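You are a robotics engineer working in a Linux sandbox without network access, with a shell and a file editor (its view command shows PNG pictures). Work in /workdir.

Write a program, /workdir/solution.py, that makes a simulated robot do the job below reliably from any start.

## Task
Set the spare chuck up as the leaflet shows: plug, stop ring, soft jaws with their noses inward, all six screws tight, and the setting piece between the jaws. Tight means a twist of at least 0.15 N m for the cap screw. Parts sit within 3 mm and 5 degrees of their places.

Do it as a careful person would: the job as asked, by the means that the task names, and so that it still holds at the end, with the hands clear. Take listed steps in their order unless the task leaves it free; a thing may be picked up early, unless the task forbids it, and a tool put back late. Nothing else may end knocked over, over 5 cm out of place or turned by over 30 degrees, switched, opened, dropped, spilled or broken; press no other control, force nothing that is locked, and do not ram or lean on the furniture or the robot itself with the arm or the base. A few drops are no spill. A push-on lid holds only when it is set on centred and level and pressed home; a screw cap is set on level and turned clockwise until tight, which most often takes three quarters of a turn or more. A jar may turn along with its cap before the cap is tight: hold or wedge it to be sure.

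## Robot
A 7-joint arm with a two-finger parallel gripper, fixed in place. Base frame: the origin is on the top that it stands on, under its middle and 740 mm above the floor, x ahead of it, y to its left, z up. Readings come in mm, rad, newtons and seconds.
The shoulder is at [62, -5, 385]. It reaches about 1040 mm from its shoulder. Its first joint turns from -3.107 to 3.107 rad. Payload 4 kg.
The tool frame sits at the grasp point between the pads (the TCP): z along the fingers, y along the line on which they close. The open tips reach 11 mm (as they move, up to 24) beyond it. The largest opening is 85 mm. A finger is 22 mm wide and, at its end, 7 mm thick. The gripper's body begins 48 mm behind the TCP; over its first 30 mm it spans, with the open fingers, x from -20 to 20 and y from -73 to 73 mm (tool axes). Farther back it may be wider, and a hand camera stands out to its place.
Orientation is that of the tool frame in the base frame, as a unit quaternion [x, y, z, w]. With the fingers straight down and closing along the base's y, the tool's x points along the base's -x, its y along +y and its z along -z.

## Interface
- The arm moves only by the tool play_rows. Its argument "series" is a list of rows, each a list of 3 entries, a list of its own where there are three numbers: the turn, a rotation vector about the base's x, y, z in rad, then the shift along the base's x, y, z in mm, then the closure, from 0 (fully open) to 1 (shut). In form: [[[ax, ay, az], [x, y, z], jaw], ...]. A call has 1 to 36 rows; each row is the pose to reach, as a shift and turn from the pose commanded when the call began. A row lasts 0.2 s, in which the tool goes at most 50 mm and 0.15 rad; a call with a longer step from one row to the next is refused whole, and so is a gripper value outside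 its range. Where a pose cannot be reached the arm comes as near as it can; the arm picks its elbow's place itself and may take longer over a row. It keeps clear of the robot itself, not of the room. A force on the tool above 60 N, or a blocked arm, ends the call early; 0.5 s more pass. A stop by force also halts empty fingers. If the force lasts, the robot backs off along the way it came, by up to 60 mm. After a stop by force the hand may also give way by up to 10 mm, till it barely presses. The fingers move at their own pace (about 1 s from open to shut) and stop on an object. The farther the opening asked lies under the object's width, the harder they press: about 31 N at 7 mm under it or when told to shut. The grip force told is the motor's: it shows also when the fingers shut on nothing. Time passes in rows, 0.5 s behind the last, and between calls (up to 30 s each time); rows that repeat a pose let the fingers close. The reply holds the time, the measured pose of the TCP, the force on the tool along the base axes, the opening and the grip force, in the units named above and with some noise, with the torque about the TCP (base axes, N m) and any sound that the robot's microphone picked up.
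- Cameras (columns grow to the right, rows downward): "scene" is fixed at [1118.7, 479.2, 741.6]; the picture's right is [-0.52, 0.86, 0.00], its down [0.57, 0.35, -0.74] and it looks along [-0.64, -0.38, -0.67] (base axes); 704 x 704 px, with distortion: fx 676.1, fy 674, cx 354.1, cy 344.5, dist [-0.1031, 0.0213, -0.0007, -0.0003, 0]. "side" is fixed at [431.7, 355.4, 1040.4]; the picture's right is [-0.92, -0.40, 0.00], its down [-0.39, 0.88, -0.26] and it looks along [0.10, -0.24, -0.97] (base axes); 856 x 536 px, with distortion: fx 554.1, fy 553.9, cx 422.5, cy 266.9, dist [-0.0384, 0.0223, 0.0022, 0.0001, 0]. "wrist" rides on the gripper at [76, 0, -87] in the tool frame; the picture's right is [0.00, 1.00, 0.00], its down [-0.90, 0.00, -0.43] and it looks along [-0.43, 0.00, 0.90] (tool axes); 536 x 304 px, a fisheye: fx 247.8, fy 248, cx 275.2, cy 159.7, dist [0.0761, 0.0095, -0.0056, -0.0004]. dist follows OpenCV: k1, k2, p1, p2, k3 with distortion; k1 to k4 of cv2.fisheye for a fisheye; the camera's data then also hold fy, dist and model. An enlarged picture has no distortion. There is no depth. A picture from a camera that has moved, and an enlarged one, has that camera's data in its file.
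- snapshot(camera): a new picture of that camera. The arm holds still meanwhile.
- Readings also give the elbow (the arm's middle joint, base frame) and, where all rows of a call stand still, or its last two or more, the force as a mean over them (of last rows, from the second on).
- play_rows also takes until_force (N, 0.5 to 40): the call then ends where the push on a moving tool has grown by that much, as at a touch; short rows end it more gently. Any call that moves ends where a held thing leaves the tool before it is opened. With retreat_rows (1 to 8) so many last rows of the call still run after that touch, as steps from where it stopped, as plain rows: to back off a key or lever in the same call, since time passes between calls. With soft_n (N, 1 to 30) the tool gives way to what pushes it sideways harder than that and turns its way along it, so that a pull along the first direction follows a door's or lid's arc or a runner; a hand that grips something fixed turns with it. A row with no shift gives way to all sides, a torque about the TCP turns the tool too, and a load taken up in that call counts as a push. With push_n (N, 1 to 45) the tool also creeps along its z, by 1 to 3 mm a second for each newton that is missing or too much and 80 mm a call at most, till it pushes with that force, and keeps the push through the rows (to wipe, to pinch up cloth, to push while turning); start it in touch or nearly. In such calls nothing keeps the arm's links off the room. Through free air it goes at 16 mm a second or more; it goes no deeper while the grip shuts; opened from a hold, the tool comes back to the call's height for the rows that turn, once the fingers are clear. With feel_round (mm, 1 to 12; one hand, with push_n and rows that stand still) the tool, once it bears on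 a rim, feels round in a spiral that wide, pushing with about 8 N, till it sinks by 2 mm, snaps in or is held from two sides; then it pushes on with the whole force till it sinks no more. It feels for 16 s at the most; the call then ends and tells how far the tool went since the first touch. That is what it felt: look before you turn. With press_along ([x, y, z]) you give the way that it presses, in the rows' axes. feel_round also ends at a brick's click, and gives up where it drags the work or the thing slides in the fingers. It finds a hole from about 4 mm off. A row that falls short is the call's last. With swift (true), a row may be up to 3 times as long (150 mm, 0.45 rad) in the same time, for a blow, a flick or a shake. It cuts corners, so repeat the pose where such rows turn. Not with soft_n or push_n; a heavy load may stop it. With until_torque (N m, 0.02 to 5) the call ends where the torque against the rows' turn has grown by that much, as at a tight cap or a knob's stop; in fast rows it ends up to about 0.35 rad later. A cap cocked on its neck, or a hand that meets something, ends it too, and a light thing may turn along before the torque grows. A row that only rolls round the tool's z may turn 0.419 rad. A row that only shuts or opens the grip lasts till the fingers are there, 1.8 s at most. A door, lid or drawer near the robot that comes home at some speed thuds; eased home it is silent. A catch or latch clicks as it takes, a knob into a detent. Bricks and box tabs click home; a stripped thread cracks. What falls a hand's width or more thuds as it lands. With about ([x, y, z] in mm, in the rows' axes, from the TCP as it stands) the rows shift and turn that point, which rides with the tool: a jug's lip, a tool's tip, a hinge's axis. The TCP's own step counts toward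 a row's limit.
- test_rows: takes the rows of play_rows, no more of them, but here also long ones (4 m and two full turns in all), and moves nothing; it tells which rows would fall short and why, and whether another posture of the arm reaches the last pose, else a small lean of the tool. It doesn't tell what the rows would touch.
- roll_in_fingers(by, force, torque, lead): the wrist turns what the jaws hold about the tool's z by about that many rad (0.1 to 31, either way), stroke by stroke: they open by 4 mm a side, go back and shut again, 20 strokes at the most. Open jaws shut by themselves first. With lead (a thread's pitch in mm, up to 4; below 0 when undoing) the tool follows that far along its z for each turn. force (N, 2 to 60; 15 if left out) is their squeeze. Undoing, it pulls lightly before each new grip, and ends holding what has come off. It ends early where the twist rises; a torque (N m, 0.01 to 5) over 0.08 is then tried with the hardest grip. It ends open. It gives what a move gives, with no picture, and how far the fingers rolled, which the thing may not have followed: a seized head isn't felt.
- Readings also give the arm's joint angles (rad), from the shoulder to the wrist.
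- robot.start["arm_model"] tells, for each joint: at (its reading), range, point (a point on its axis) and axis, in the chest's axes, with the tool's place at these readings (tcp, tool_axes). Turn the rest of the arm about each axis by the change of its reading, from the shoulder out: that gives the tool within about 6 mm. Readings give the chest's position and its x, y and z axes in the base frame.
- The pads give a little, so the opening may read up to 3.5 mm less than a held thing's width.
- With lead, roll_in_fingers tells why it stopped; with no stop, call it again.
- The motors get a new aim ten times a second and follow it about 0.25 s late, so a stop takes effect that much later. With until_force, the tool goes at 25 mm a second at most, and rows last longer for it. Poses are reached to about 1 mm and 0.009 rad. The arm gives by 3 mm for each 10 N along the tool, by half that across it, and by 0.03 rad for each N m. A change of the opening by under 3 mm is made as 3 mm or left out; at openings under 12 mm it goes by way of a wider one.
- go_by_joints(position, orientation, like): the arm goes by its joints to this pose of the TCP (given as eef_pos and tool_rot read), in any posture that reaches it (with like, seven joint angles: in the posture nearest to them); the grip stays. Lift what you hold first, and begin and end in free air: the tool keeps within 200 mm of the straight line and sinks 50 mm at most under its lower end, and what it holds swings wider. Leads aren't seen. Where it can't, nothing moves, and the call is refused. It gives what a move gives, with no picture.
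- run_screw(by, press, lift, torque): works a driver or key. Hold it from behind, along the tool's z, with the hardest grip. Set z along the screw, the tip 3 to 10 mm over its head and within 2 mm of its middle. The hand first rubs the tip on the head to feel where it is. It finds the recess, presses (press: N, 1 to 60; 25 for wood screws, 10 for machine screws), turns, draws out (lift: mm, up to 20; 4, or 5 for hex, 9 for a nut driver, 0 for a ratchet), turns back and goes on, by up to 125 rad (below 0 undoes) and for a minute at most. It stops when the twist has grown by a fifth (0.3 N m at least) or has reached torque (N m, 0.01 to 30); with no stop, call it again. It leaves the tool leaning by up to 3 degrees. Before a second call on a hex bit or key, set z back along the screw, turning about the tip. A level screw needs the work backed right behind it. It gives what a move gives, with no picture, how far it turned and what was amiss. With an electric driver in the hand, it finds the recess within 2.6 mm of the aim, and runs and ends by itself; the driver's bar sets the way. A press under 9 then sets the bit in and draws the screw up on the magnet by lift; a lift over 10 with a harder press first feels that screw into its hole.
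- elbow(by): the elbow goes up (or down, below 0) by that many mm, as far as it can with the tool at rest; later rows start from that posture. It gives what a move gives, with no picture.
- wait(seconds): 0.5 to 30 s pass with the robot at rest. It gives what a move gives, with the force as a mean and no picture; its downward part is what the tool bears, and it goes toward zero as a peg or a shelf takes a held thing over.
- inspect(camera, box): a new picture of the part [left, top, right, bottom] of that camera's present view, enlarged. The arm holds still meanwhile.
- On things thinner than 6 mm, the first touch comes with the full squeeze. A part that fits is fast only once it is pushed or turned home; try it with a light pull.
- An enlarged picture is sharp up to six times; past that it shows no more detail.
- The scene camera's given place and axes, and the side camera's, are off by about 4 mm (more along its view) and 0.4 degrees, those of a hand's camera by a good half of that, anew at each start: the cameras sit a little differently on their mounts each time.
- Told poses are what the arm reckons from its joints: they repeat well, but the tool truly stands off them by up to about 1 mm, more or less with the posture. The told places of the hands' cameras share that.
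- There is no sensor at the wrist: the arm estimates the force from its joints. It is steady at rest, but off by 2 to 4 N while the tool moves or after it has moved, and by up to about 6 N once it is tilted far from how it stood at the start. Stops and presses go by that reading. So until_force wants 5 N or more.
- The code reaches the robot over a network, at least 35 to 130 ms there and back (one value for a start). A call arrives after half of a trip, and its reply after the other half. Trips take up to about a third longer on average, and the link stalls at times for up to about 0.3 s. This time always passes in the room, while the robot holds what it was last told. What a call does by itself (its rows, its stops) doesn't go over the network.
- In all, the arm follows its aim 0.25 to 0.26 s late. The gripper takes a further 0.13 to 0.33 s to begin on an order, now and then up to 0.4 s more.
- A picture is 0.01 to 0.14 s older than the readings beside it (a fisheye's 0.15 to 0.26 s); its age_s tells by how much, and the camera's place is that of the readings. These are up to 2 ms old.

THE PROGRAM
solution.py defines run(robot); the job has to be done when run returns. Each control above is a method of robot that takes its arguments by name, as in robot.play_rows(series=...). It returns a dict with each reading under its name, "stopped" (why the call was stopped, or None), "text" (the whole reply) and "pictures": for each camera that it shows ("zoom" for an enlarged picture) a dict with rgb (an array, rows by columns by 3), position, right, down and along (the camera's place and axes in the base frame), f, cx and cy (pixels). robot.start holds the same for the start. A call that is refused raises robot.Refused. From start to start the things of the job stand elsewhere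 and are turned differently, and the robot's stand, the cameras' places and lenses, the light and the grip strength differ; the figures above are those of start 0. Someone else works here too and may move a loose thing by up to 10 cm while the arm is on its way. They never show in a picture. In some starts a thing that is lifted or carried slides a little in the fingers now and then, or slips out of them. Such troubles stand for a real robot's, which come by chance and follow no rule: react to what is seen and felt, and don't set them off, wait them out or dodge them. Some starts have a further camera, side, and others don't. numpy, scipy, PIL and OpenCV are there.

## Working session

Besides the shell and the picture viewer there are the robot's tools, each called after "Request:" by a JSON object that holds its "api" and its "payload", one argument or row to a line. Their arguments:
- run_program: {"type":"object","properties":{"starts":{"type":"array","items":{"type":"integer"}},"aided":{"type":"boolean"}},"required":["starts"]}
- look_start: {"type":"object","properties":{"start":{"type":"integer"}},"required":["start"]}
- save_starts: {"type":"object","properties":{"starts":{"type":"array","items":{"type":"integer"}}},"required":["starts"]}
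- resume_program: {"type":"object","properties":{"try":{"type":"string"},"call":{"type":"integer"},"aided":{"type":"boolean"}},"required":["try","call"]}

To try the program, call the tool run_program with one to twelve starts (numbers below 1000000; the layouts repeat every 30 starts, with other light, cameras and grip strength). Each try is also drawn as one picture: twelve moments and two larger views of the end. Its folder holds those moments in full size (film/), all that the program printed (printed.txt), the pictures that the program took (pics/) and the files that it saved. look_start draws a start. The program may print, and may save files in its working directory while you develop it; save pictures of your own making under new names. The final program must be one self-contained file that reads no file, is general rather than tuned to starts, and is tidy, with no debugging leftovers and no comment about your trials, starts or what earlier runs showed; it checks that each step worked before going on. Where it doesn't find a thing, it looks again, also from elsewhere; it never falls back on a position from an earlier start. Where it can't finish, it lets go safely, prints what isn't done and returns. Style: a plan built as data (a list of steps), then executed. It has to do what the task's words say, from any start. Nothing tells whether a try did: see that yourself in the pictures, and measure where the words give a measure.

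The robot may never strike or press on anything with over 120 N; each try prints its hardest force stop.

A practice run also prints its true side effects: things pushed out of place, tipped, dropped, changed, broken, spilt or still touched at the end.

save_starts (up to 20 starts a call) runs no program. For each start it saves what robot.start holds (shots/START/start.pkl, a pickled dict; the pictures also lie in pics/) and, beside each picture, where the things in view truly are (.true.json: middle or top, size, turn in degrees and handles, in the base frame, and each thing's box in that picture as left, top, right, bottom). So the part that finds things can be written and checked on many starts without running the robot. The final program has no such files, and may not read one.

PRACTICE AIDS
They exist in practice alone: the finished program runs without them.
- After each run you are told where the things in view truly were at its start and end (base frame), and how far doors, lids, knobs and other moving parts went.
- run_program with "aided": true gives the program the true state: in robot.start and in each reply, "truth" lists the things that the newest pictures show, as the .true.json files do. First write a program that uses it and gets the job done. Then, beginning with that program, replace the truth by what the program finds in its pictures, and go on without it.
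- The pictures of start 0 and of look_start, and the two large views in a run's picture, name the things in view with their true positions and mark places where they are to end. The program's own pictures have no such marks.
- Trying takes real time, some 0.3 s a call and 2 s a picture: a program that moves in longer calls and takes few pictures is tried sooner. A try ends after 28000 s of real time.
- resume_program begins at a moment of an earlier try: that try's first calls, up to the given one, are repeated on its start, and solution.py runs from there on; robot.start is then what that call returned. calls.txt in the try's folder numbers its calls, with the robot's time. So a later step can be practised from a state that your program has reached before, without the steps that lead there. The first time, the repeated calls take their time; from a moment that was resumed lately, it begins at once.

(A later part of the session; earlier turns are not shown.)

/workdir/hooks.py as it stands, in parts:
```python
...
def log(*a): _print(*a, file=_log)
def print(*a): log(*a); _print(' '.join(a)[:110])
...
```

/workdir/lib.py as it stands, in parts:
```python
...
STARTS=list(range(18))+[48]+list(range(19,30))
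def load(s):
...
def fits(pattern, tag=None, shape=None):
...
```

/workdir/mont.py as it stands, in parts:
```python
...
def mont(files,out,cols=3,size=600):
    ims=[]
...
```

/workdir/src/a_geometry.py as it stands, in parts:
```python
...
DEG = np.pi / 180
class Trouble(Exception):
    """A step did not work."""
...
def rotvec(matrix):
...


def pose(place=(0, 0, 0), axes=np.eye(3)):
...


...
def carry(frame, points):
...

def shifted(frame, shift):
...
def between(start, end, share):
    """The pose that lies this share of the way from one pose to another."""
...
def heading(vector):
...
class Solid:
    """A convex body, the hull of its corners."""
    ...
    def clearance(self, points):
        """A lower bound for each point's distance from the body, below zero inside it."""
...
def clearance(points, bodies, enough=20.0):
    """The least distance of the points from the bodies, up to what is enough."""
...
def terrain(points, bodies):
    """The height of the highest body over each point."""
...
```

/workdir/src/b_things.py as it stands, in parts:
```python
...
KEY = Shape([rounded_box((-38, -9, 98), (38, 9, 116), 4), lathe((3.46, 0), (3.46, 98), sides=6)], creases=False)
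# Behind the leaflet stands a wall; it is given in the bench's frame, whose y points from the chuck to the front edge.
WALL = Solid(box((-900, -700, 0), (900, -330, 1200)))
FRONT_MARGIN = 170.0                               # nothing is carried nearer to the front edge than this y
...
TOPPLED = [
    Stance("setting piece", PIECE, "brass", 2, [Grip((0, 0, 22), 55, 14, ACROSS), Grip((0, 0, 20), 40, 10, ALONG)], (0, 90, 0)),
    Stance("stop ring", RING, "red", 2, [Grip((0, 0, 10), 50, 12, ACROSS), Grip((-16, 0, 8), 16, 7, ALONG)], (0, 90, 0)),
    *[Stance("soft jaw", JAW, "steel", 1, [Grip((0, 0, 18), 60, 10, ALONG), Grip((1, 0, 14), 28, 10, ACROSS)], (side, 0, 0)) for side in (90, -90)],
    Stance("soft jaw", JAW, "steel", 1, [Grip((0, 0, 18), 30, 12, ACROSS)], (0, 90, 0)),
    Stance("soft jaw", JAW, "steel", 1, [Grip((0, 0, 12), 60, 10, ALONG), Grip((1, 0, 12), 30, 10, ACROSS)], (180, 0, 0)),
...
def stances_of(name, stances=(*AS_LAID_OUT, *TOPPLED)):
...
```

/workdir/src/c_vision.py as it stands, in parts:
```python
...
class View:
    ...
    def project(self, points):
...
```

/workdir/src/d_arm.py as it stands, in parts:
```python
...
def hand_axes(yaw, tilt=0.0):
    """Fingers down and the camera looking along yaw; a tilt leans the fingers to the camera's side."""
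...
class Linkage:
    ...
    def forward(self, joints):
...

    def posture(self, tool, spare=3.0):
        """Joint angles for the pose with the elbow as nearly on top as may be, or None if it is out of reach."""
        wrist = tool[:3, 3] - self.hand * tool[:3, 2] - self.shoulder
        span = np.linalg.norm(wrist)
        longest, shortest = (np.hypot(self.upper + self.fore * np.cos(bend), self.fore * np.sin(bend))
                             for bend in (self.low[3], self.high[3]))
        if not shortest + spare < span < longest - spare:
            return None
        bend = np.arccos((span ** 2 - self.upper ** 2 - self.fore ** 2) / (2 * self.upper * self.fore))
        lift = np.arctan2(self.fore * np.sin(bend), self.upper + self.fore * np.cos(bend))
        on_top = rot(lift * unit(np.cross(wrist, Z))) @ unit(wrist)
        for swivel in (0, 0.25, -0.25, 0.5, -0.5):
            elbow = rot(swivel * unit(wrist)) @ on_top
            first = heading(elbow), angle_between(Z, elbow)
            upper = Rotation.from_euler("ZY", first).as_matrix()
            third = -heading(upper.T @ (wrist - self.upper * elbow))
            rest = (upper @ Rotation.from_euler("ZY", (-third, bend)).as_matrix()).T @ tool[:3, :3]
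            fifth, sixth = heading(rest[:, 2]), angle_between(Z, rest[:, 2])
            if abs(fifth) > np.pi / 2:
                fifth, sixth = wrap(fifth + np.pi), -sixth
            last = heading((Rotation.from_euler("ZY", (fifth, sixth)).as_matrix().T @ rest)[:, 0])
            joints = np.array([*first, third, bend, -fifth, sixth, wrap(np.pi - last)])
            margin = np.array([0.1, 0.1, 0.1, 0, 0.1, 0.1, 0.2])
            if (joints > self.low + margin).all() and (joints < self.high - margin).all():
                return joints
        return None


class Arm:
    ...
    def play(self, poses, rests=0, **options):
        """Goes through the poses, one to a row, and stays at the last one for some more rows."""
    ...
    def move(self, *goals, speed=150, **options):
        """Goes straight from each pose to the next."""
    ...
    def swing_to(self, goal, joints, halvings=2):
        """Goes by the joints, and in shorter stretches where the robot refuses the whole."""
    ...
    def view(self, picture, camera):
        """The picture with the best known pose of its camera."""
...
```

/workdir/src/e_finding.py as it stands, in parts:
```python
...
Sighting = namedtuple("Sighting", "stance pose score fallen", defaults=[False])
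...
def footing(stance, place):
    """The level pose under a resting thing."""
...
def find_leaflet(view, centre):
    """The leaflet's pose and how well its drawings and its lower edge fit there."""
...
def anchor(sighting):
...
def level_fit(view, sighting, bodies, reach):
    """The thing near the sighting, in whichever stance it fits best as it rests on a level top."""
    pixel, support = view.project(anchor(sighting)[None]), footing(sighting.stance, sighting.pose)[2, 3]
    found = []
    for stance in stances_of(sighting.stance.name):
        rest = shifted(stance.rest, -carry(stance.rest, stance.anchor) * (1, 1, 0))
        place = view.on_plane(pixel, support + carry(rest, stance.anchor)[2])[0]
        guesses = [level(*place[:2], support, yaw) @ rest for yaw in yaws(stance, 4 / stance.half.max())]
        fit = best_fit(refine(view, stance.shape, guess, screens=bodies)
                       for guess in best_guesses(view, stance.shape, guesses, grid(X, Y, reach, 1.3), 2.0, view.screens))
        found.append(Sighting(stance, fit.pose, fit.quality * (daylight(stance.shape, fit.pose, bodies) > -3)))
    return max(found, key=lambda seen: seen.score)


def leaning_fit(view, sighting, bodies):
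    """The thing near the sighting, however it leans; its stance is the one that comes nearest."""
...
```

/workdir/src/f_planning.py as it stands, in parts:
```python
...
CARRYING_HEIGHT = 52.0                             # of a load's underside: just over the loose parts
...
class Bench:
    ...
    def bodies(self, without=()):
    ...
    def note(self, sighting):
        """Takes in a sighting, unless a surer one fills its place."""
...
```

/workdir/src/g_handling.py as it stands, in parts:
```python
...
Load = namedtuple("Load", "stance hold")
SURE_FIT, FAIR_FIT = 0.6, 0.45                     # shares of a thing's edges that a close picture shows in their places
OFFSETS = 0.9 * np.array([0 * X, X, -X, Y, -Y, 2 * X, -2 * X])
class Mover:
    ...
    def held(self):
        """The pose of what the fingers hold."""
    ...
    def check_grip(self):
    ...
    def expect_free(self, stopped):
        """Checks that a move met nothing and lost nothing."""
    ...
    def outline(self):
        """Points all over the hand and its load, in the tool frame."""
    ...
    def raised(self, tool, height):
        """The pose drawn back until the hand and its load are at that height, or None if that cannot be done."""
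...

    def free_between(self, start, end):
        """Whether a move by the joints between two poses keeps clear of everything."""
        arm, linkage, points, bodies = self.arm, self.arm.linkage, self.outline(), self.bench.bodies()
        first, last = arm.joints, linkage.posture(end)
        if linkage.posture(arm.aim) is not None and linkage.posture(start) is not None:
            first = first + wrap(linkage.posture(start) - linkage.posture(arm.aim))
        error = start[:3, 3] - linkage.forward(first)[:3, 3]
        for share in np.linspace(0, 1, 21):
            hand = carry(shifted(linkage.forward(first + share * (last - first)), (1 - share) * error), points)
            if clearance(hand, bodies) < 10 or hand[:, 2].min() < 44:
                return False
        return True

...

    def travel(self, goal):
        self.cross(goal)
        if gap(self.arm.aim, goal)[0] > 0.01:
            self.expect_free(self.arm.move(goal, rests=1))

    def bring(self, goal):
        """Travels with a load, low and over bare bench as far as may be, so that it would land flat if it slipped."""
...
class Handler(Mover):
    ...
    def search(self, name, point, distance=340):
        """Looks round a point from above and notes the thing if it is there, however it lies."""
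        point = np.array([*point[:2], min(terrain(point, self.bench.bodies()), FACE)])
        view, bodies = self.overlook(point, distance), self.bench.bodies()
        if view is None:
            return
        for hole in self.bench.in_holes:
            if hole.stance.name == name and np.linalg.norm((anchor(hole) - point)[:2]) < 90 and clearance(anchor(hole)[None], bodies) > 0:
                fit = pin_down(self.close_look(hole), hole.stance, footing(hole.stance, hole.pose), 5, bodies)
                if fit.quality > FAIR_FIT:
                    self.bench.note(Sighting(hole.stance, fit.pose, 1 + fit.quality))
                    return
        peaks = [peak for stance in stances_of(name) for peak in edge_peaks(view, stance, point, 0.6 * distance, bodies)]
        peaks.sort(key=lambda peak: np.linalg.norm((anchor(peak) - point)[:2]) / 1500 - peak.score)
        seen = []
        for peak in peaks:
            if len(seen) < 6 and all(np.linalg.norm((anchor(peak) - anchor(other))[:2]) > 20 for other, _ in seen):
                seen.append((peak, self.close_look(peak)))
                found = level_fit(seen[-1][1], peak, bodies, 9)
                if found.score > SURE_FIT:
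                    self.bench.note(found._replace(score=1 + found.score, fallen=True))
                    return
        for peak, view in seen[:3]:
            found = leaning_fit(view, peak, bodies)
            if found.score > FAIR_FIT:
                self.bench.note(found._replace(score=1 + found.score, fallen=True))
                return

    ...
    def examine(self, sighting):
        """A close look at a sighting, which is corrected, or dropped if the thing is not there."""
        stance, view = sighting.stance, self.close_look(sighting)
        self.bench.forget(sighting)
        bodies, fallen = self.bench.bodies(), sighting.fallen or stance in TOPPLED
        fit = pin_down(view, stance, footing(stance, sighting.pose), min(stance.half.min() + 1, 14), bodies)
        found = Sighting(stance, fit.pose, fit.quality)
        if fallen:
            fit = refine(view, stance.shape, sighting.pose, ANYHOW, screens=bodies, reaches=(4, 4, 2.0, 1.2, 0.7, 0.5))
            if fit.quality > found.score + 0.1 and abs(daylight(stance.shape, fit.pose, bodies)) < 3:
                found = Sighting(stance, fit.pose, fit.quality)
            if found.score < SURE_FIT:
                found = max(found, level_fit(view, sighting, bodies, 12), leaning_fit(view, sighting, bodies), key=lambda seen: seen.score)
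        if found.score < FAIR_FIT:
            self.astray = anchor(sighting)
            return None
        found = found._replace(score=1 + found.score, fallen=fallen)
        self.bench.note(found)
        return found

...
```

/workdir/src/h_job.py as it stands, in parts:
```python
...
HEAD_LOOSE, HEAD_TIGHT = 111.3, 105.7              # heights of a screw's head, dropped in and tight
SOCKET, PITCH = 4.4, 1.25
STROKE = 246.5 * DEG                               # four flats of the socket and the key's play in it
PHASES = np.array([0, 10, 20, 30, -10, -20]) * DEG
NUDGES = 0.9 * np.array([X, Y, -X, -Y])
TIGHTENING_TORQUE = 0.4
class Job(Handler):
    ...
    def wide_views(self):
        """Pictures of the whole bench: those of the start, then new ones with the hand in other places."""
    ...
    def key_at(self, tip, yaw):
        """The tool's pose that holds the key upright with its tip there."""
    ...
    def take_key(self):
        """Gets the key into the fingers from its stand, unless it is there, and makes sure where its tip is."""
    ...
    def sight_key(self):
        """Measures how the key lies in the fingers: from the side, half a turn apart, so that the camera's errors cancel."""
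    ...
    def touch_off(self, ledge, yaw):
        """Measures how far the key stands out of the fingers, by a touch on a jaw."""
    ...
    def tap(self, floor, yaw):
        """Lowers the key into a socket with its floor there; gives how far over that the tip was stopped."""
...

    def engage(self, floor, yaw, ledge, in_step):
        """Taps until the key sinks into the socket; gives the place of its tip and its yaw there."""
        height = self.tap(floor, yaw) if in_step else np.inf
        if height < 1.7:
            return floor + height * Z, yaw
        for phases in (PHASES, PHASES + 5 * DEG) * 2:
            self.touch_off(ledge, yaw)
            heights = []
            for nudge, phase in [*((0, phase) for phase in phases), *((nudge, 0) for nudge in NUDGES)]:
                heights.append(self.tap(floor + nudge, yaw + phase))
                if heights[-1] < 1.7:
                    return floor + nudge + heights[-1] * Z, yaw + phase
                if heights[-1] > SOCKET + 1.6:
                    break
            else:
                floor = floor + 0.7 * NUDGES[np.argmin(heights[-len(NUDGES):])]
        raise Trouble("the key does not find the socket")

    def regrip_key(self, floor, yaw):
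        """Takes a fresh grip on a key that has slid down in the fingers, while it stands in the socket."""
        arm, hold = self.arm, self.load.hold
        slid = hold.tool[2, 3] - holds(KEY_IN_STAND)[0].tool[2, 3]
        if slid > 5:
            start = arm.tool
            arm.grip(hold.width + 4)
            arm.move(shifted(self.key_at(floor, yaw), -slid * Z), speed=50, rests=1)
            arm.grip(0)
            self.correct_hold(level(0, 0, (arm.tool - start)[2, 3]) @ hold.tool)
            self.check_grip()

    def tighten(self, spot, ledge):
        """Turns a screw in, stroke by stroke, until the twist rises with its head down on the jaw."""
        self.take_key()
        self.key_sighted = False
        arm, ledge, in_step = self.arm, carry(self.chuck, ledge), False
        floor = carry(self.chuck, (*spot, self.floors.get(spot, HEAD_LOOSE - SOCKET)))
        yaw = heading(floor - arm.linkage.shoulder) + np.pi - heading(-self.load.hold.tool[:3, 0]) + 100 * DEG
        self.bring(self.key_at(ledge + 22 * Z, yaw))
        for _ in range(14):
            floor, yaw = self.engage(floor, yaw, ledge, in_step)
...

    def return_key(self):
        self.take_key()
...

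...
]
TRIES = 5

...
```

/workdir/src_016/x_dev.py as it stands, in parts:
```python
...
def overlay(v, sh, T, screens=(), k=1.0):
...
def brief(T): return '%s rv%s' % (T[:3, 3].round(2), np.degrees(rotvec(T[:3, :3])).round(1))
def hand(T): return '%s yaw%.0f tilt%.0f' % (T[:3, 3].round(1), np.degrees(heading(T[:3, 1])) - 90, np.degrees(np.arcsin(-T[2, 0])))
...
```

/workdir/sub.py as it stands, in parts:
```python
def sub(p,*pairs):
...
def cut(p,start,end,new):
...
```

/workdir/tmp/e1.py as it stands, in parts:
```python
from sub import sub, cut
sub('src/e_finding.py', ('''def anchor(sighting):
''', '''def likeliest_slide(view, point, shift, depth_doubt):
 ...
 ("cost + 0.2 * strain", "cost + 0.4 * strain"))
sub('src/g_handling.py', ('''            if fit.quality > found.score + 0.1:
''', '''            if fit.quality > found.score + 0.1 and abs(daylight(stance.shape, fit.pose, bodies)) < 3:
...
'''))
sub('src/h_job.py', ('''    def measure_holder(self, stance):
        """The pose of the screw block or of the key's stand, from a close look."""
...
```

View /workdir/tmp/m.png

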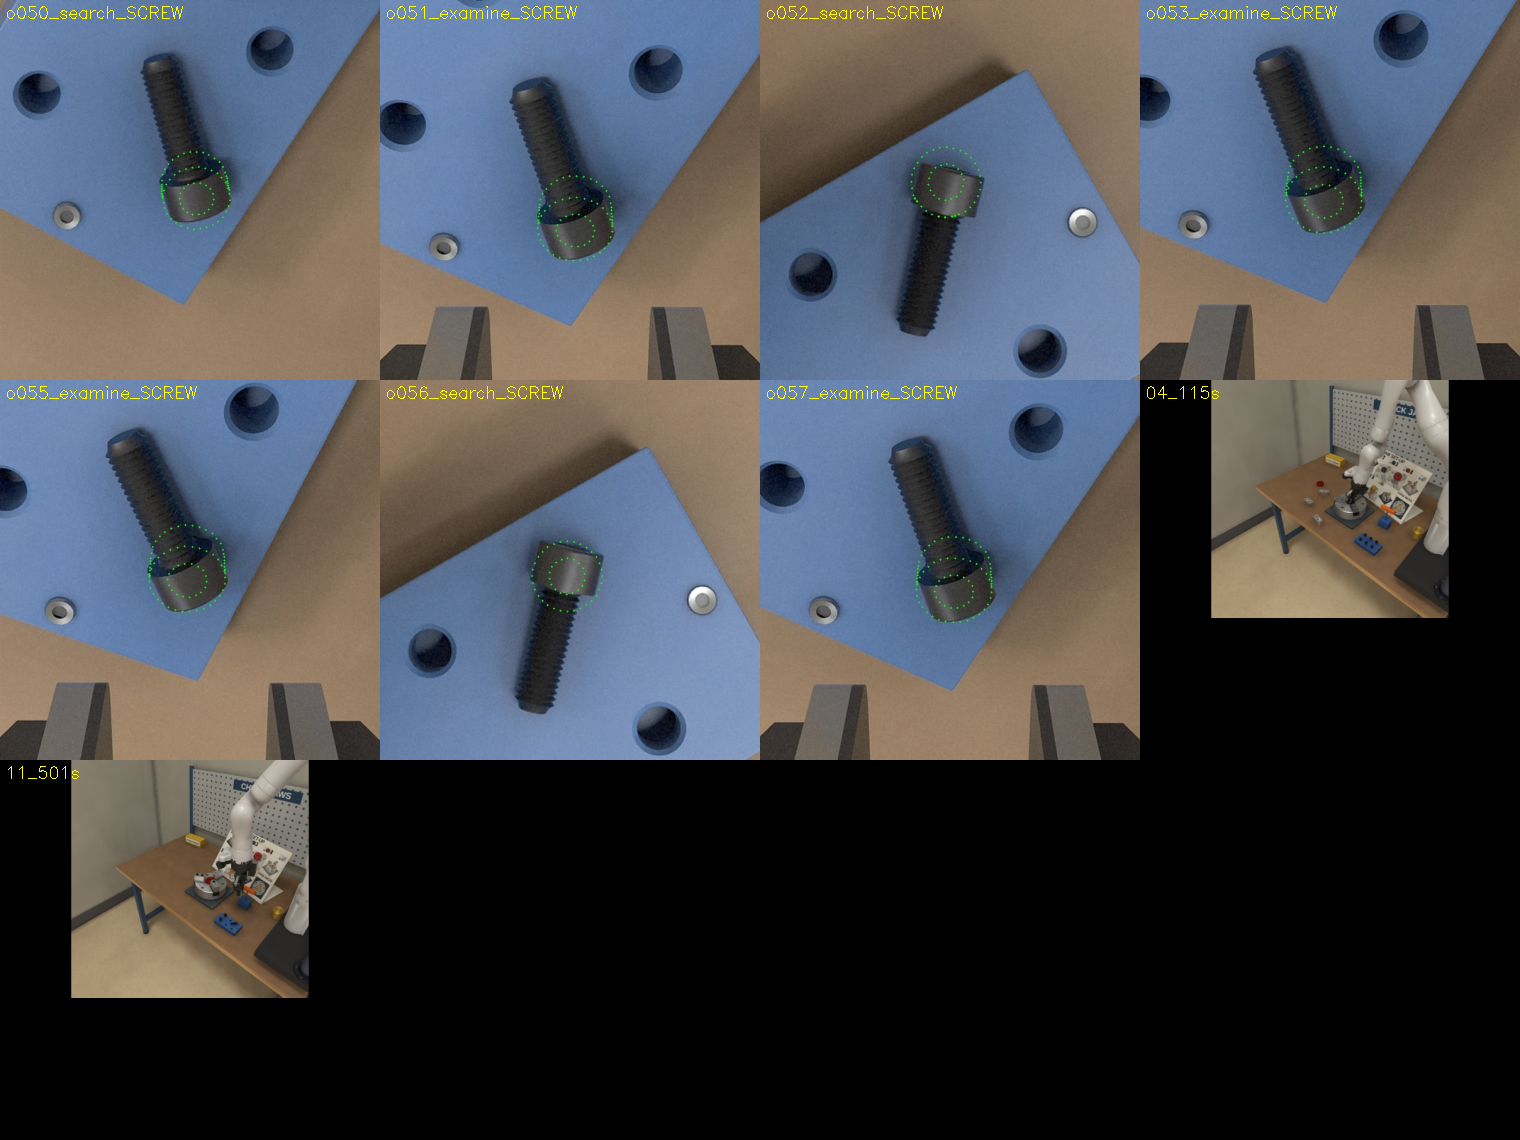

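```bash
cd /workdir && cat >> lib.py <<'EOF'
_named = {k: v for k, v in list(globals().items()) if isinstance(v, (Shape, Stance))}
_named.update({'TOPPLED%d' % i: s for i, s in enumerate(TOPPLED)})
_ids = {id(v): k for k, v in _named.items()}
def state(run, n=None):
    class U(pickle.Unpickler):
        def persistent_load(self, k): return None if k == 'robot' else globals()[k[6:]] if k.startswith('class ') else _named[k]
    f = sorted(glob.glob('/workdir/runs/%s/state*.pkl' % run))[-1] if n is None else '/workdir/runs/%s/state%03d.pkl' % (run, n)
    return U(open(f, 'rb')).load()[1]
EOF
cat > tmp/t6.py <<'EOF'
exec(open('/workdir/lib.py').read())
j=state('018_start1'); b=j.bench
print('frame',brief(b.frame),'home',hand(j.home), j.arm.joints, j.arm.linkage.posture(j.home))
for s in b.fixed[4:]: print(s.low.round(), s.high.round())
print([round(clearance(carry(j.arm.aim,j.outline()),[s],200)) for s in b.fixed])
for v in j.wide_views():
    f=find_leaflet(v,b.frame[:3,3]); print(brief(f.pose),f.quality)
    if len(j.arm.corrections)==1 or v.size[0]==856: break
j=state('018_start3'); b=j.bench; a=j.arm
print(hand(a.aim), a.joints, a.linkage.posture(a.aim), a.opening)
P=j.outline()
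print('low',carry(a.aim,P)[:,2].min(), [round(clearance(carry(a.aim,P),[s],200)) for s in b.bodies()])
for h in (0,52,70,100,128,150,180,230,290):
    r=j.raised(a.aim,h); print(h, r is not None and hand(r))
EOF
python3 tmp/t6.py
for s in PLUG RING JAW SCREW PIECE KEY; do echo -n "$s: "; cat runs/01[78]*/log.txt | grep " examine $s " | sed -E 's/.* q([0-9.]+) .*/\1/' | sort -n | head -14 | tr '\n' ' '; echo; done
```

```text
frame [523.94 -13.14   0.  ] rv[0.  0.  0.5] home [ 372.8 -275.7  324.8] yaw0 tilt0 [-0.6   0.34  0.16  1.73 -0.06  1.08 -2.35] [-0.72  0.34  0.    1.72 -0.    1.08 -2.42]
[ 345. -405.    0.] [ 793. -162.  268.]
[-373. -721.    0.] [1430. -336. 1200.]
[200, 200, 200, 200, 30, -5]
[ 558.82 -188.41    0.  ] rv[  -0.   -0. -174.] 1.0
[ 551.56 -179.02    0.  ] rv[  -0.    -0.  -175.5] 1.0
[ 248.3 -211.7   66.9] yaw-180 tilt-52 [-1.89  1.26 -0.07  2.5  -1.84  0.83 -2.31] [-1.83  1.26  0.    2.5   1.32 -0.91  0.79] 67.6
low 48.01919296133003 [44, 91, 104, 200, 200, 200, 141, 200, 196, 135, 112, 200, 200, 200, 200, 200, 200, 200, 200, 200, 200, 200, 200, 200, 200, 200, 200, 200, 200, 200, 200, 200, 200, 200, 20]
0 [ 248.3 -211.7   66.9] yaw-180 tilt-52
52 [ 248.3 -211.7   70.9] yaw-180 tilt-52
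70 [ 220.2 -211.7   88.9] yaw-180 tilt-52
100 [ 181.8 -211.6  118.9] yaw-180 tilt-52
128 [ 145.9 -211.5  146.9] yaw-180 tilt-52
150 [ 117.8 -211.5  168.9] yaw-180 tilt-52
180 [  79.4 -211.4  198.9] yaw-180 tilt-52
230 [  15.4 -211.2  248.9] yaw-180 tilt-52
290 [ -61.4 -211.1  308.9] yaw-180 tilt-52
PLUG: 0.43 0.60 0.66 0.69 0.73 0.78 0.79 0.79 0.80 0.80 0.81 0.82 0.82 0.83 
RING: 0.02 0.33 0.38 0.41 0.87 0.92 0.92 0.94 0.95 0.96 0.97 0.98 0.98 0.99 
JAW: 0.02 0.12 0.73 0.75 0.75 0.78 0.82 0.84 0.85 0.85 0.85 0.85 0.85 0.86 
SCREW: 0.20 0.27 0.39 0.45 0.49 0.58 0.59 0.74 0.75 0.76 0.76 0.76 0.77 0.77 
PIECE: 0.71 0.71 0.92 0.92 0.94 0.94 0.96 
KEY: 0.51 0.53 0.55 0.56 0.59 0.62 0.67 
```

```bash
cd /workdir && cat > keylog.py <<'EOF'
import sys,re
def show(run):
    out=[];on=False
    for l in open('/workdir/runs/%s/log.txt'%run):
        if l.startswith('== take the key'): on=True
        if l.startswith('== put the setting'): break
        if not on: continue
        if l.startswith('=='): out.append('\n'+re.sub(r'\s+\(call (\d+), t (\d+).*\n',r' #\1 t\2:',l[3:]))
        elif l.startswith('Trying'): out.append('!!'+l.split(':')[1].strip())
        elif l.startswith('  tap'): out.append(l.split()[-1])
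        elif l.startswith('  touch_off'): out.append('T(%s)'%l.split()[-1])
        elif 'sight_key' in l or 'examine' in l or 'confirm' in l: m=re.search(r'o\d+ (\w+) \w+ (q\S+) .* d(\[.*?\]) dr(\[.*?\])',l); out.append('%s %s %s%s'%(m[1][:3],m[2],re.sub(r'\s+',' ',m[3]),re.sub(r'\s+',' ',m[4])))
        elif re.search(r' play30 ',l): m=re.search(r'Mz(\S+) w(\S+)',l); out.append('S'+('!%s'%m[1] if 'stopped' in l else ''))
        elif re.search(r' play1 .* w2[0-4]\.',l): out.append('open')
    print(run,' '.join(out))
for r in sys.argv[1:]: show(r)
EOF
python3 keylog.py 018_start11 018_start8 018_start9 018_start2
```

```text
018_start11 
take the key #244 t364: exa q0.56 [-0.66 -0.5 -0. ][-0. -0. -1.2] sig q0.72 [0.67 0.04 1.62][-0.1 -0.4 0.4] sig q0.75 [-1.82 -0.07 1.5 ][0. 0.2 0.1] 
tighten screw 1 #257 t390: T(-1.4) 3.2 3.2 2.9 -0.5 S 0.1 S 0.3 S -0.2 S 0.2 S -0.0 S 0.2 S!0.15 
tighten screw 2 #297 t523: T(0.1) 3.1 3.1 3.2 3.2 -0.4 S 0.2 S -0.1 S 0.3 S -0.2 S 0.1 S 0.2 S!0.04 
tighten screw 3 #338 t658: T(0.2) 3.2 3.1 3.3 3.3 -0.3 S -0.2 S 0.2 S -0.0 S 0.2 S 3.2 T(3.1) -0.0 S 0.2 S!0.05 
tighten screw 4 #383 t809: T(-0.1) 3.1 3.3 3.7 3.4 3.4 -0.4 S 0.1 S 2.8 T(2.5) 0.2 open S 2.7 T(0.3) -0.1 S 2.6 T(-0.1) -0.1 S 0.2 S 1.3 S!-0.03 
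tighten screw 5 #441 t972: T(0.1) -0.3 S 2.9 T(-0.1) 2.8 3.2 3.3 3.7 -0.2 S 6.1 T(1.0) 4.9 4.9 5.0 4.9 4.9 4.9 4.9 4.9 4.9 5.0 T(0.1) 5.0 4.9 4.9 5.1 4.9 4.8 5.2 4.9 4.9 5.0 T(0.0) 4.6 4.5 4.6 5.0 4.7 4.6 5.0 4.7 4.8 4.9 T(0.1) 4.6 4.6 4.8 4.9 4.4 4.6 4.5 3.1 4.4 4.9 !!the key does not find the socket. 
tighten screw 5 #554 t1170: sig q0.71 [ 5.34 -0.09 2.22][-0.1 -9.2 0.1] sig q0.72 [6.42 0.08 1.98][-0. -9.9 0.2] T(-1.6) 3.8 3.6 4.0 3.3 -0.0 S 0.1 S 0.3 S 0.0 S 0.1 S!-0.02 
tighten screw 6 #592 t1288: T(-0.1) 3.3 4.8 4.8 4.1 -0.2 S 0.3 S 0.0 S 0.3 S 6.8 T(2.4) 4.3 4.5 4.3 4.3 4.5 4.4 4.4 4.4 4.4 4.5 T(0.3) 4.2 4.2 4.2 4.3 4.2 4.1 4.1 4.2 4.1 4.0 T(-0.0) 4.0 4.2 4.0 4.0 4.2 4.3 4.3 4.3 4.1 4.2 T(-0.0) 4.2 4.2 4.2 4.2 4.1 3.9 4.1 4.1 4.1 4.3 !!the key does not find the socket. 
tighten screw 6 #711 t1518: sig q0.73 [-3.43 -0.1 2.09][-0.1 -1.6 -0.1] sig q0.68 [-2.58 0.1 1.08][ 0.1 -2.4 0.1] T(3.5) 4.2 4.2 4.3 4.2 4.1 4.3 4.2 4.0 4.2 4.3 T(0.0) 4.2 4.2 4.3 4.2 4.2 -0.6 open S -0.1 S 0.0 S!0.04 
put the key back in its stand #770 t1645: open con q0.76 [ 0.03 0.41 -2.47][0.3 0.2 1.1]
018_start8 
take the key #242 t386: exa q0.55 [ 0.75 -0.38 -0. ][ 0. -0. 0.1] sig q0.76 [-0.96 -0.02 1.41][-0. 0.3 -0.2] sig q0.76 [0.95 0.03 1.3 ][ 0. -0. -0.3] 
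tighten screw 1 #255 t410: T(-1.1) 3.1 3.0 3.0 -0.7 S 0.3 S 0.1 S -0.0 S 0.2 S 0.1 S -0.0 S!-0.01 
tighten screw 2 #295 t549: T(-0.2) 4.5 4.5 3.2 4.7 4.5 4.5 4.5 4.5 4.6 3.4 T(0.0) 3.5 4.6 3.2 -0.3 S 0.2 S -0.0 S -0.0 S -0.0 S 0.4 S -0.1 S!-0.04 
tighten screw 3 #356 t720: T(0.3) 2.9 3.2 3.0 2.9 -0.6 S -0.0 S 0.1 S 0.1 S 0.1 S 0.1 S 0.1 S!0.01 
tighten screw 4 #395 t857: T(-0.2) 3.2 3.3 3.5 3.3 -0.3 S!0.30 T(0.1) 3.5 -0.1 S 0.1 S 0.1 S 0.2 S -0.0 S 0.1 S!0.29 
tighten screw 5 #440 t1002: T(0.1) -0.6 S 0.4 S -0.1 S 0.2 S -0.1 S -0.0 S 0.2 S!0.28 
tighten screw 6 #471 t1122: T(0.2) -0.4 S -0.0 S -0.0 S 0.1 S -0.0 S 0.2 S -0.2 S!0.03 
put the key back in its stand #502 t1243: open !!the key slipped out of the fingers. 
put the key back in its stand #505 t1248: exa q0.59 [-11.95 -2.82 -0. ][-0. 0. -5.4] exa q0.34 [-23.1 -3.66 -7.5 ][ 3.2 2.6 -4.2] exa q0.53 [ 0.66 0.28 -0. ][ 0. -0. -0.5] exa q0.88 [-1.86 -0.68 -2.19][-0.8 2. -0.2] sig q0.75 [-1.01 -0.01 1.04][-0. -0.1 -0.3] sig q0.75 [0.79 0.03 1.18][ 0. -0.3 -0.3] open con q0.74 [-1.54 -0.09 -1.59][0. 1.4 0.3]
018_start9 
take the key #240 t374: exa q0.67 [ 0.17 -0.4 -0. ][-0. -0. -1.1] sig q0.66 [-0.18 0.02 0.84][-0. -0.4 -0.2] sig q0.66 [-0.93 -0.04 0.9 ][-0. -0. -0.3] 
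tighten screw 1 #253 t399: T(-1.2) 3.5 3.5 3.5 -0.3 S 0.2 S 5.7 T(5.2) 0.5 S 0.2 S -0.1 S 0.1 S 0.3 S -0.1 S!0.13 
tighten screw 2 #301 t560: T(0.2) 3.1 3.1 3.2 3.2 -0.4 open S 0.1 S -0.0 S -0.1 S 0.3 S -0.0 S -0.0 S!0.11 
tighten screw 3 #343 t695: T(5.7) 3.1 3.0 3.2 3.2 -0.3 open S 0.2 S 0.2 S 0.2 S -0.3 S 0.4 S 0.1 S!0.00 
tighten screw 4 #387 t834: T(0.4) 3.2 3.1 3.3 3.3 -0.5 S -0.0 S 0.2 S 0.2 S 3.6 T(-0.1) -0.0 S 0.3 S -0.0 S!0.06 
tighten screw 5 #432 t976: T(0.1) -0.5 S -0.0 S 0.4 S -0.1 S 2.7 T(2.7) -0.0 S 0.2 S 0.1 S!0.03 
tighten screw 6 #467 t1104: T(-0.1) 3.2 3.6 3.3 3.2 -0.4 S 3.8 T(3.8) 0.2 open S 5.9 T(5.3) 0.6 open S -0.0 S -0.0 S 0.2 S 0.2 S -0.1 S!0.09 
put the key back in its stand #526 t1275: con q0.90 [-1.91 -2.3 -1.71][ 1. 0.9 -0.3]
018_start2 
take the key #209 t366: exa q0.62 [-0.46 0.2 -0. ][ 0. -0. 0.4] sig q0.75 [ 1.2 -0.01 1.44][-0. -0.3 0. ] sig q0.75 [-1.49 0. 1.46][0. 0.5 0. ] 
tighten screw 1 #222 t392: T(-1.4) 3.2 3.4 3.3 -0.4 S 0.1 S 0.2 S -0.0 S 0.1 S 0.2 S -0.2 S!0.04 
tighten screw 2 #262 t523: T(0.1) 3.1 3.4 3.4 3.4 -0.2 S -0.1 S 0.1 S 0.1 S 0.1 S 0.3 S 0.1 S!0.06 
tighten screw 3 #303 t661: T(0.2) -0.3 S 0.2 S 0.1 S -0.1 S -0.0 S 0.1 S 0.1 S!0.17 
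tighten screw 4 #336 t786: T(0.1) 3.1 3.4 3.4 3.4 -0.1 S -0.2 S 0.1 S -0.0 S 0.2 S 0.1 S 0.1 S!0.15 
tighten screw 5 #377 t925: T(0.1) 3.3 3.4 3.4 3.3 -0.4 S 0.1 S 0.1 S 0.3 S -0.1 S 0.2 S -0.2 S!-0.01 
tighten screw 6 #418 t1064: T(0.2) 3.2 3.3 3.4 3.2 -0.5 S 0.4 S -0.0 S -0.2 S 0.2 S 0.3 S 0.1 S!0.10 
put the key back in its stand #459 t1204: con q0.84 [-1.6 -1.28 -2.28][-1.3 1.1 0. ]
```

```bash
cd /workdir && awk '/== tighten screw 4/,/== tighten screw 6/' runs/018_start8/log.txt | cut -c1-190 | grep -E "play(30|3[0-9]|[12][0-9]) |==" | head -32; grep -h "play30" runs/018_start{2,9,11}/log.txt | grep stopped | cut -c1-150 | head -12
```

```text
== tighten screw 4  (call 395, t 857, wall 609)
    #400 t871.0 play12 [467.4  19.8 215.3] yaw-76 tilt0 e[-0.1  0.2 11.8] F[-0.1, 0.2, -0.3] Mz0.16 w17.9 q3,7[-0.   1.8] stopped in row 10: the force on the tool changed by as much as was a
    #409 t885.5 play10 [455.2  26.8 222.1] yaw-86 tilt0 e[-0.1  0.2 -0.5] F[-0.3, -0.8, 0.1] Mz-0.03 w17.7 q3,7[-0.   1.6]  
    #411 t893.8 play30 [456.1  27.4 214.2] yaw42 tilt-0 e[0.6 0.7 0.2] F[2.0, 0.1, 1.1] Mz0.30 w17.7 q3,7[ 1.1 -1.7] stopped in row 29: the torque grew by the amount asked; the commanded  
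    #412 t900.6 play31 [454.9  26.  221.6] yaw-87 tilt0 e[-0.4 -0.6  0.1] F[0.4, 0.0, -0.5] Mz-0.09 w17.7 q3,7[-0.   1.6]  
    #414 t904.6 play12 [467.2  19.8 215.4] yaw-87 tilt0 e[-0.3  0.2 12.1] F[-0.6, -0.9, 0.0] Mz-0.06 w17.7 q3,7[-0.   1.6] stopped in row 10: the force on the tool changed by as much as was 
    #419 t918.7 play30 [454.9  26.8 213.6] yaw37 tilt1 e[-0.6  0.1  0.4] F[2.4, 1.3, -1.6] Mz0.03 w17.7 q3,7[ 1.1 -1.8]  
    #420 t925.6 play32 [455.   26.9 220.6] yaw-76 tilt0 e[-0.4  0.3 -0. ] F[-0.2, 0.0, -0.7] Mz0.02 w17.7 q3,7[-0.1  1.7]  
    #423 t935.2 play30 [455.6  27.2 212.9] yaw37 tilt0 e[0.1 0.5 0.5] F[2.4, 0.0, -0.9] Mz0.06 w17.7 q3,7[ 1.1 -1.8]  
    #424 t942.3 play32 [454.5  26.8 219.8] yaw-76 tilt0 e[-0.9  0.2 -0. ] F[-0.2, 0.2, -1.1] Mz0.02 w17.7 q3,7[-0.   1.7]  
    #427 t952.0 play30 [455.7  27.2 211.8] yaw37 tilt0 e[0.2 0.5 0.2] F[0.6, 0.9, -0.8] Mz0.18 w17.7 q3,7[ 1.1 -1.8]  
    #428 t958.9 play32 [455.4  26.5 218.6] yaw-76 tilt1 e[ 0.  -0.1 -0.4] F[-0.3, 0.0, -1.2] Mz0.04 w17.7 q3,7[-0.   1.7]  
    #431 t968.6 play30 [455.3  27.4 211.2] yaw37 tilt0 e[-0.2  0.7  0.3] F[1.9, 0.3, -0.7] Mz-0.19 w17.7 q3,7[ 1.1 -1.8]  
    #432 t975.6 play32 [455.1  26.4 218.3] yaw-77 tilt0 e[-0.3 -0.2 -0. ] F[1.4, -0.6, -0.7] Mz-0.10 w17.7 q3,7[-0.   1.7]  
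    #435 t985.6 play30 [455.5  27.1 210.2] yaw37 tilt1 e[0.  0.4 0.2] F[2.8, 0.7, -1.1] Mz0.22 w17.7 q3,7[ 1.1 -1.8]  
    #436 t992.6 play32 [454.9  26.2 217.2] yaw-77 tilt0 e[-0.5 -0.4 -0.2] F[0.2, -0.1, -1.4] Mz0.09 w17.7 q3,7[-0.   1.7]  
    #439 t1001.0 play30 [455.3  26.8 209.7] yaw-263 tilt1 e[-0.2  0.1  0.5] F[1.1, 1.5, -1.3] Mz0.29 w17.9 q3,7[ 0.8 -0.9] stopped in row 24: the torque grew by the amount asked; the command
== tighten screw 5  (call 440, t 1002, wall 706)
    #443 t1014.8 play12 [519.9 -69.8 215.5] yaw-87 tilt0 e[-0.1  0.3 12.1] F[-0.2, -0.6, 0.3] Mz-0.02 w17.9 q3,7[0.  1.8] stopped in row 10: the force on the tool changed by as much as was a
    #446 t1024.3 play30 [520.5 -55.1 214.4] yaw26 tilt-0 e[0.5 0.8 0.5] F[0.2, 0.0, -0.7] Mz0.08 w17.9 q3,7[ 1.1 -1.8]  
    #447 t1031.3 play32 [519.9 -56.  221.3] yaw-87 tilt0 e[-0.   0.1 -0. ] F[0.6, -0.3, -0.5] Mz0.03 w17.7 q3,7[-0.   1.7]  
    #450 t1041.0 play30 [520.5 -55.5 213.5] yaw27 tilt0 e[0.5 0.4 0.1] F[-0.6, -0.8, -0.3] Mz-0.01 w17.7 q3,7[ 1.1 -1.8]  
    #451 t1048.1 play32 [519.9 -56.  220.4] yaw-87 tilt0 e[-0.   0.1 -0.4] F[0.5, -0.5, -1.9] Mz-0.14 w17.7 q3,7[-0.   1.7]  
    #454 t1058.0 play30 [520.5 -55.3 212.4] yaw27 tilt-0 e[ 0.5  0.6 -0. ] F[-0.8, 0.6, 0.3] Mz-0.01 w17.7 q3,7[ 1.1 -1.8]  
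    #455 t1064.9 play32 [520.2 -55.9 220. ] yaw-87 tilt-0 e[0.3 0.2 0.2] F[-0.5, -0.2, -1.3] Mz-0.04 w17.7 q3,7[-0.   1.7]  
    #458 t1074.6 play30 [520.3 -55.6 211.9] yaw27 tilt0 e[0.3 0.3 0.2] F[-0.3, -0.9, 0.7] Mz0.17 w17.7 q3,7[ 1.1 -1.8]  
    #459 t1081.6 play32 [519.6 -55.9 218.8] yaw-87 tilt0 e[-0.3  0.2 -0.3] F[0.6, -0.2, -1.2] Mz0.00 w17.7 q3,7[-0.   1.7]  
    #462 t1091.6 play30 [520.2 -55.5 211. ] yaw27 tilt0 e[0.2 0.4 0.3] F[0.5, 0.2, 0.7] Mz-0.02 w17.7 q3,7[ 1.1 -1.8]  
    #463 t1098.5 play32 [519.9 -56.6 218.4] yaw-87 tilt0 e[-0.  -0.5  0.3] F[1.6, -1.0, -1.7] Mz0.16 w17.7 q3,7[-0.   1.7]  
    #466 t1108.3 play30 [520.5 -55.6 210.2] yaw27 tilt0 e[0.5 0.3 0.4] F[1.1, 0.1, 0.1] Mz0.08 w17.7 q3,7[ 1.1 -1.8]  
    #467 t1115.4 play32 [520.  -55.9 217.8] yaw-87 tilt0 e[0.1 0.2 0.6] F[0.3, 0.0, -1.4] Mz-0.04 w17.7 q3,7[-0.   1.7]  
    #470 t1120.6 play30 [519.9 -56.3 209.9] yaw-119 tilt0 e[-0.1 -0.4  0.8] F[-0.1, -1.7, -0.1] Mz0.28 w17.7 q3,7[0.1 1.3] stopped in row 5: the torque grew by the amount asked; the commande
    #261 t522.1 play30 [443.2 292.8 209.2] yaw-190 tilt-0 e[0.1 0.4 0.5] F[-0.5, -0.6, -1.1] Mz0.04 w18.1 q3,7[ 0.7 -0.4] stopped in row 23: the torqu
    #302 t660.0 play30 [463.1 273.2 209.7] yaw-223 tilt-0 e[0.5 0.7 0.5] F[0.6, 0.3, -1.2] Mz0.06 w17.6 q3,7[ 0.8 -0.8] stopped in row 21: the torque 
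    #335 t785.0 play30 [422.7 369.9 209.5] yaw-207 tilt-0 e[0.1 0.5 0.4] F[0.8, -0.1, -0.5] Mz0.17 w18.1 q3,7[ 0.8 -0.8] stopped in row 22: the torque
    #376 t923.9 play30 [430.4 396.7 209.7] yaw-223 tilt0 e[0.5 0.3 0.4] F[-1.2, 0.3, -0.5] Mz0.15 w18.1 q3,7[ 0.7 -1.1] stopped in row 23: the torque 
    #417 t1062.9 play30 [366.4 313.4 209.4] yaw-218 tilt0 e[0.4 0.1 0.4] F[0.5, 0.4, -1.8] Mz-0.01 w18.1 q3,7[ 0.8 -0.9] stopped in row 22: the torque
    #458 t1202.6 play30 [339.4 306.4 210. ] yaw-218 tilt-0 e[0.4 0.3 0.5] F[1.0, 0.6, -0.1] Mz0.10 w18.1 q3,7[ 0.8 -0.9] stopped in row 22: the torque
    #300 t559.2 play30 [560.4  13.1 214.5] yaw-148 tilt0 e[1.  0.9 0.8] F[0.1, 1.1, 0.0] Mz0.13 w18.0 q3,7[0.3 0.7] stopped in row 13: the torque grew
    #342 t693.5 play30 [584.3  26.4 209.3] yaw-255 tilt-0 e[ 0.9 -0.1  0.7] F[-0.9, 1.6, 1.3] Mz0.11 w17.7 q3,7[ 0.7 -0.9] stopped in row 22: the torq
    #386 t833.4 play30 [480.3  12.3 209.3] yaw-249 tilt-0 e[ 0.8 -0.   0.6] F[-0.8, 0.6, 0.1] Mz0.00 w17.7 q3,7[ 0.8 -0.7] stopped in row 21: the torq
    #431 t974.8 play30 [456.3  26.  209.4] yaw-261 tilt-0 e[ 1.  -0.3  0.7] F[0.0, 1.1, 0.9] Mz0.06 w17.7 q3,7[ 0.8 -0.9] stopped in row 22: the torqu
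    #466 t1102.7 play30 [520.2 -57.  211.9] yaw-262 tilt-0 e[ 0.7 -0.4  0.5] F[-0.5, 0.0, 1.5] Mz0.03 w18.0 q3,7[ 0.8 -0.8] stopped in row 22: the tor
    #525 t1273.4 play30 [520.4 -84.6 210.1] yaw-204 tilt-0 e[ 0.9 -0.1  1. ] F[0.6, 0.9, 0.1] Mz0.09 w17.7 q3,7[0.5 0.1] stopped in row 14: the torque
```

```bash
cd /workdir && cat > tmp/e2.py <<'EOF'
from sub import sub, cut
sub('src/b_things.py', ("(900, -330, 1200)", "(900, -400, 1200)"))
sub('src/d_arm.py', ('''    def posture(self, tool, spare=3.0):
''', '''    def follow(self, joints, tool):
        """The joint angles nearest to these that give the pose."""
        def misses(trial):
            reached = self.forward(trial)
            return np.r_[(reached - tool)[:3, 3], 300 * rotvec(reached[:3, :3] @ tool[:3, :3].T), 10 * (trial - joints)]

        return least_squares(misses, joints, max_nfev=12).x

    def posture(self, tool, spare=3.0):
'''))
sub('src/e_finding.py', ('''    pixel, support = view.project(anchor(sighting)[None]), footing(sighting.stance, sighting.pose)[2, 3]
    found = []
    for stance in stances_of(sighting.stance.name):
''', '''    pixel, found = view.project(anchor(sighting)[None]), []
    supports = {round(footing(sighting.stance, sighting.pose)[2, 3]), round(float(terrain(anchor(sighting), bodies)))}
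    for stance, support in itertools.product(stances_of(sighting.stance.name), supports):
'''))
cut('src/g_handling.py', '    def free_between(', '    def travel(', '''    def free_between(self, first, last):
        """Whether a move from one set of joint angles to another keeps clear of everything."""
        points, bodies = self.outline(), self.bench.bodies()
        for share in np.linspace(0, 1, 6 + int(25 * np.abs(last - first).max())):
            hand = carry(self.arm.linkage.forward(first + share * (last - first)), points)
            if hand[:, 2].min() < 44 or clearance(hand, bodies) < 10:
                return False
        return True

    def ways(self, goal):
        """Ways to a pose or to one over it, the lowest and plainest first: where to rise to, and where to go from there."""
        halts = [pose(carry(self.bench.frame, (0, 60, 280)), hand_axes(yaw * DEG)) for yaw in range(0, 360, 60)]
        for between_ends in ([[]], [[halt] for halt in halts]):
            for height in (0, CARRYING_HEIGHT, 70, 100, 128, 150, 180, 230, 290, 350):
                start, end = self.raised(self.arm.aim, height), self.raised(goal, height)
                if start is not None and end is not None:
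                    yield from ((start, [*halt, end]) for halt in between_ends)

    def cross(self, goal):
        """Goes to a pose, or to one over it, no higher than it takes to pass what stands between."""
        arm = self.arm
        for start, poses in self.ways(goal):
            postures = [arm.linkage.posture(tool) for tool in poses]
            if all(joints is not None for joints in postures) and all(
                    map(self.free_between, [arm.linkage.follow(arm.joints, start), *postures], postures)):
                if start is not arm.aim:
                    self.expect_free(arm.move(start))
                for tool, joints in zip(poses, postures):
                    self.expect_free(arm.swing_to(tool, joints))
                return
        raise Trouble("there is no free way for the hand")

''')
sub('src/g_handling.py', ("SURE_FIT, FAIR_FIT = 0.6, 0.45    ", "SURE_FIT, FAIR_FIT = 0.65, 0.45   "),
('''                if fit.quality > FAIR_FIT:
                    self.bench.note(Sighting(hole.stance''', '''                if fit.quality > SURE_FIT - 0.15 * (name == "key"):
                    self.bench.note(Sighting(hole.stance'''),
('''            if found.score < SURE_FIT:
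                found = max(found, level_fit(view, sighting, bodies, 12), leaning_fit(view, sighting, bodies), key=lambda seen: seen.score)
''', '''        if FAIR_FIT * (not fallen) < found.score < SURE_FIT:
            others = [level_fit(view, sighting, bodies, 12), leaning_fit(view, sighting, bodies)]
            found = max(found, *others, key=lambda seen: seen.score + 0.05 * (seen is found))
'''))
cut('src/h_job.py', '    def engage(', '    def regrip_key(', '''    def engage(self, floor, yaw, ledge, in_step):
        """Taps until the key sinks into the socket; gives the place of its tip and its yaw there."""
        height = self.tap(floor, yaw) if in_step else np.inf
        if height < SUNK:
            return floor + height * Z, yaw
        for phases in (PHASES, PHASES + 5 * DEG) * 3:
            self.touch_off(ledge, yaw)
            heights = []
            for nudge, phase in [*((0, phase) for phase in phases), *((nudge, 0) for nudge in NUDGES)]:
                heights.append(self.tap(floor + nudge, yaw + phase))
                if heights[-1] < SUNK:
                    return floor + nudge + heights[-1] * Z, yaw + phase
                if heights[-1] > SOCKET + 1.6:
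                    break
            else:
                nudged = heights[-len(NUDGES):]
                if np.ptp(nudged) > 0.8:
                    floor = floor + 0.7 * NUDGES[np.argmin(nudged)]
                else:
                    self.sight_key()
                    self.bring(self.key_at(ledge + 22 * Z, yaw))
        raise Trouble("the key does not find the socket")

''')
cut('src/h_job.py', '    def tighten(', '    def return_key(', '''    def turn_key(self, floor, yaw, start, end, step):
        """Turns the key in the socket from one angle towards another; gives the angle reached and whether the twist rose."""
        turns = np.linspace(start, end, 1 + round((end - start) / step))[1:]
        poses = [self.key_at(floor - PITCH * turn / (2 * np.pi) * Z, yaw - turn) for turn in turns]
        stopped = self.arm.play(poses, until_torque=TIGHTENING_TORQUE)
        self.check_grip()
        return ((yaw - heading(self.held[:3, 0]) + 0.5) % (2 * np.pi) - 0.5 if stopped else end), bool(stopped)

    def tighten(self, spot, ledge):
        """Turns a screw in, stroke by stroke, until the twist rises twice running with its head down on the jaw."""
        self.take_key()
        self.key_sighted = False
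        arm, ledge, in_step = self.arm, carry(self.chuck, ledge), False
        floor = carry(self.chuck, (*spot, self.floors.get(spot, HEAD_LOOSE - SOCKET)))
        yaw = heading(floor - arm.linkage.shoulder) + np.pi - heading(-self.load.hold.tool[:3, 0]) + 100 * DEG
        self.bring(self.key_at(ledge + 22 * Z, yaw))
        for _ in range(14):
            floor, yaw = self.engage(floor, yaw, ledge, in_step)
            self.regrip_key(floor, yaw)
            turn, tight = self.turn_key(floor, yaw, 0, STROKE, 8.2 * DEG)
            in_step = not tight
            if tight:
                turn, tight = self.turn_key(floor, yaw, turn, turn + PROOF, 4 * DEG)
            floor[2] = self.floors[spot] = floor[2] - PITCH * turn / (2 * np.pi)
            if tight and floor[2] < HEAD_TIGHT - SOCKET + 1.2:
                self.expect_free(arm.move(shifted(arm.aim, 28 * Z), speed=60))
                self.key_sighted = True
                return
            back = [self.key_at(floor + (SOCKET + 3) * Z, yaw - left) for left in np.arange(0, turn, 8.2 * DEG)[::-1]]
            self.expect_free(arm.play([shifted(arm.aim, (SOCKET + 3) * Z)] * 2 + back))
        raise Trouble("the screw does not get tight")

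''')
sub('src/h_job.py', ('''PHASES = ''', '''PROOF = 32 * DEG                                   # a tight screw stops the key again within this turn
SUNK = 1.7                                         # a tip that stops less than this over the socket's floor is in it
PHASES = '''), ("TRIES = 5", "TRIES = 8"))
EOF
PYTHONPATH=$PYTHONPATH:/workdir python3 tmp/e2.py; ./build.sh dev
cat > tmp/t6.py <<'EOF'
exec(open('/workdir/lib.py').read())
j=state('018_start3'); b=j.bench; a=j.arm
goal=pose((260,-212.7,74.4),hand_axes(90*DEG))
t=time.time()
for start,poses in j.ways(goal):
    P=[a.linkage.posture(p) for p in poses]
    if all(q is not None for q in P) and all(map(j.free_between,[a.linkage.follow(a.joints,start),*P],P)):
        print(hand(start),[hand(p) for p in poses],time.time()-t); break
else: print('none',time.time()-t)
print([ (s,[round(x) for x in load(s)[0]['eef_pos']]) for s in STARTS])
L=[]
for v,r in list(fits('018*','examine','KEY'))[:4]:
    f='/workdir/tmp/k%d.png'%len(L); cv2.imwrite(f,overlay(v,KEY,r['fit'][0],[Solid(c) for c in r['bodies']])); L.append(f)
mont('/workdir/tmp/m.png',4,450,L) if 0 else print(L)
EOF
python3 tmp/t6.py; python3 mont.py tmp/m.png 4 450 tmp/k[0-3].png
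```

```text
1893 solution.py
[ 117.8 -211.5  168.9] yaw-180 tilt-52 ['[ 260.  -212.7  166.7] yaw90 tilt-0'] 0.09060788154602051
[(0, [510, 289, 302]), (1, [373, -276, 325]), (2, [457, 54, 376]), (3, [230, -426, 329]), (4, [519, -162, 284]), (5, [451, 88, 381]), (6, [520, 242, 379]), (7, [520, 216, 288]), (8, [259, 347, 312]), (9, [504, -205, 300]), (10, [557, -154, 316]), (11, [501, -52, 313]), (12, [106, 489, 331]), (13, [574, 188, 353]), (14, [465, 168, 289]), (15, [88, 418, 297]), (16, [445, 213, 289]), (17, [538, 73, 289]), (48, [397, 209, 285]), (19, [315, 378, 372]), (20, [528, 132, 297]), (21, [341, 360, 280]), (22, [542, -226, 289]), (23, [343, 309, 274]), (24, [328, 432, 272]), (25, [311, 345, 323]), (26, [69, 424, 354]), (27, [543, 20, 307]), (28, [516, 167, 300]), (29, [-32, -445, 329])]
['/workdir/tmp/k0.png', '/workdir/tmp/k1.png', '/workdir/tmp/k2.png', '/workdir/tmp/k3.png']
```

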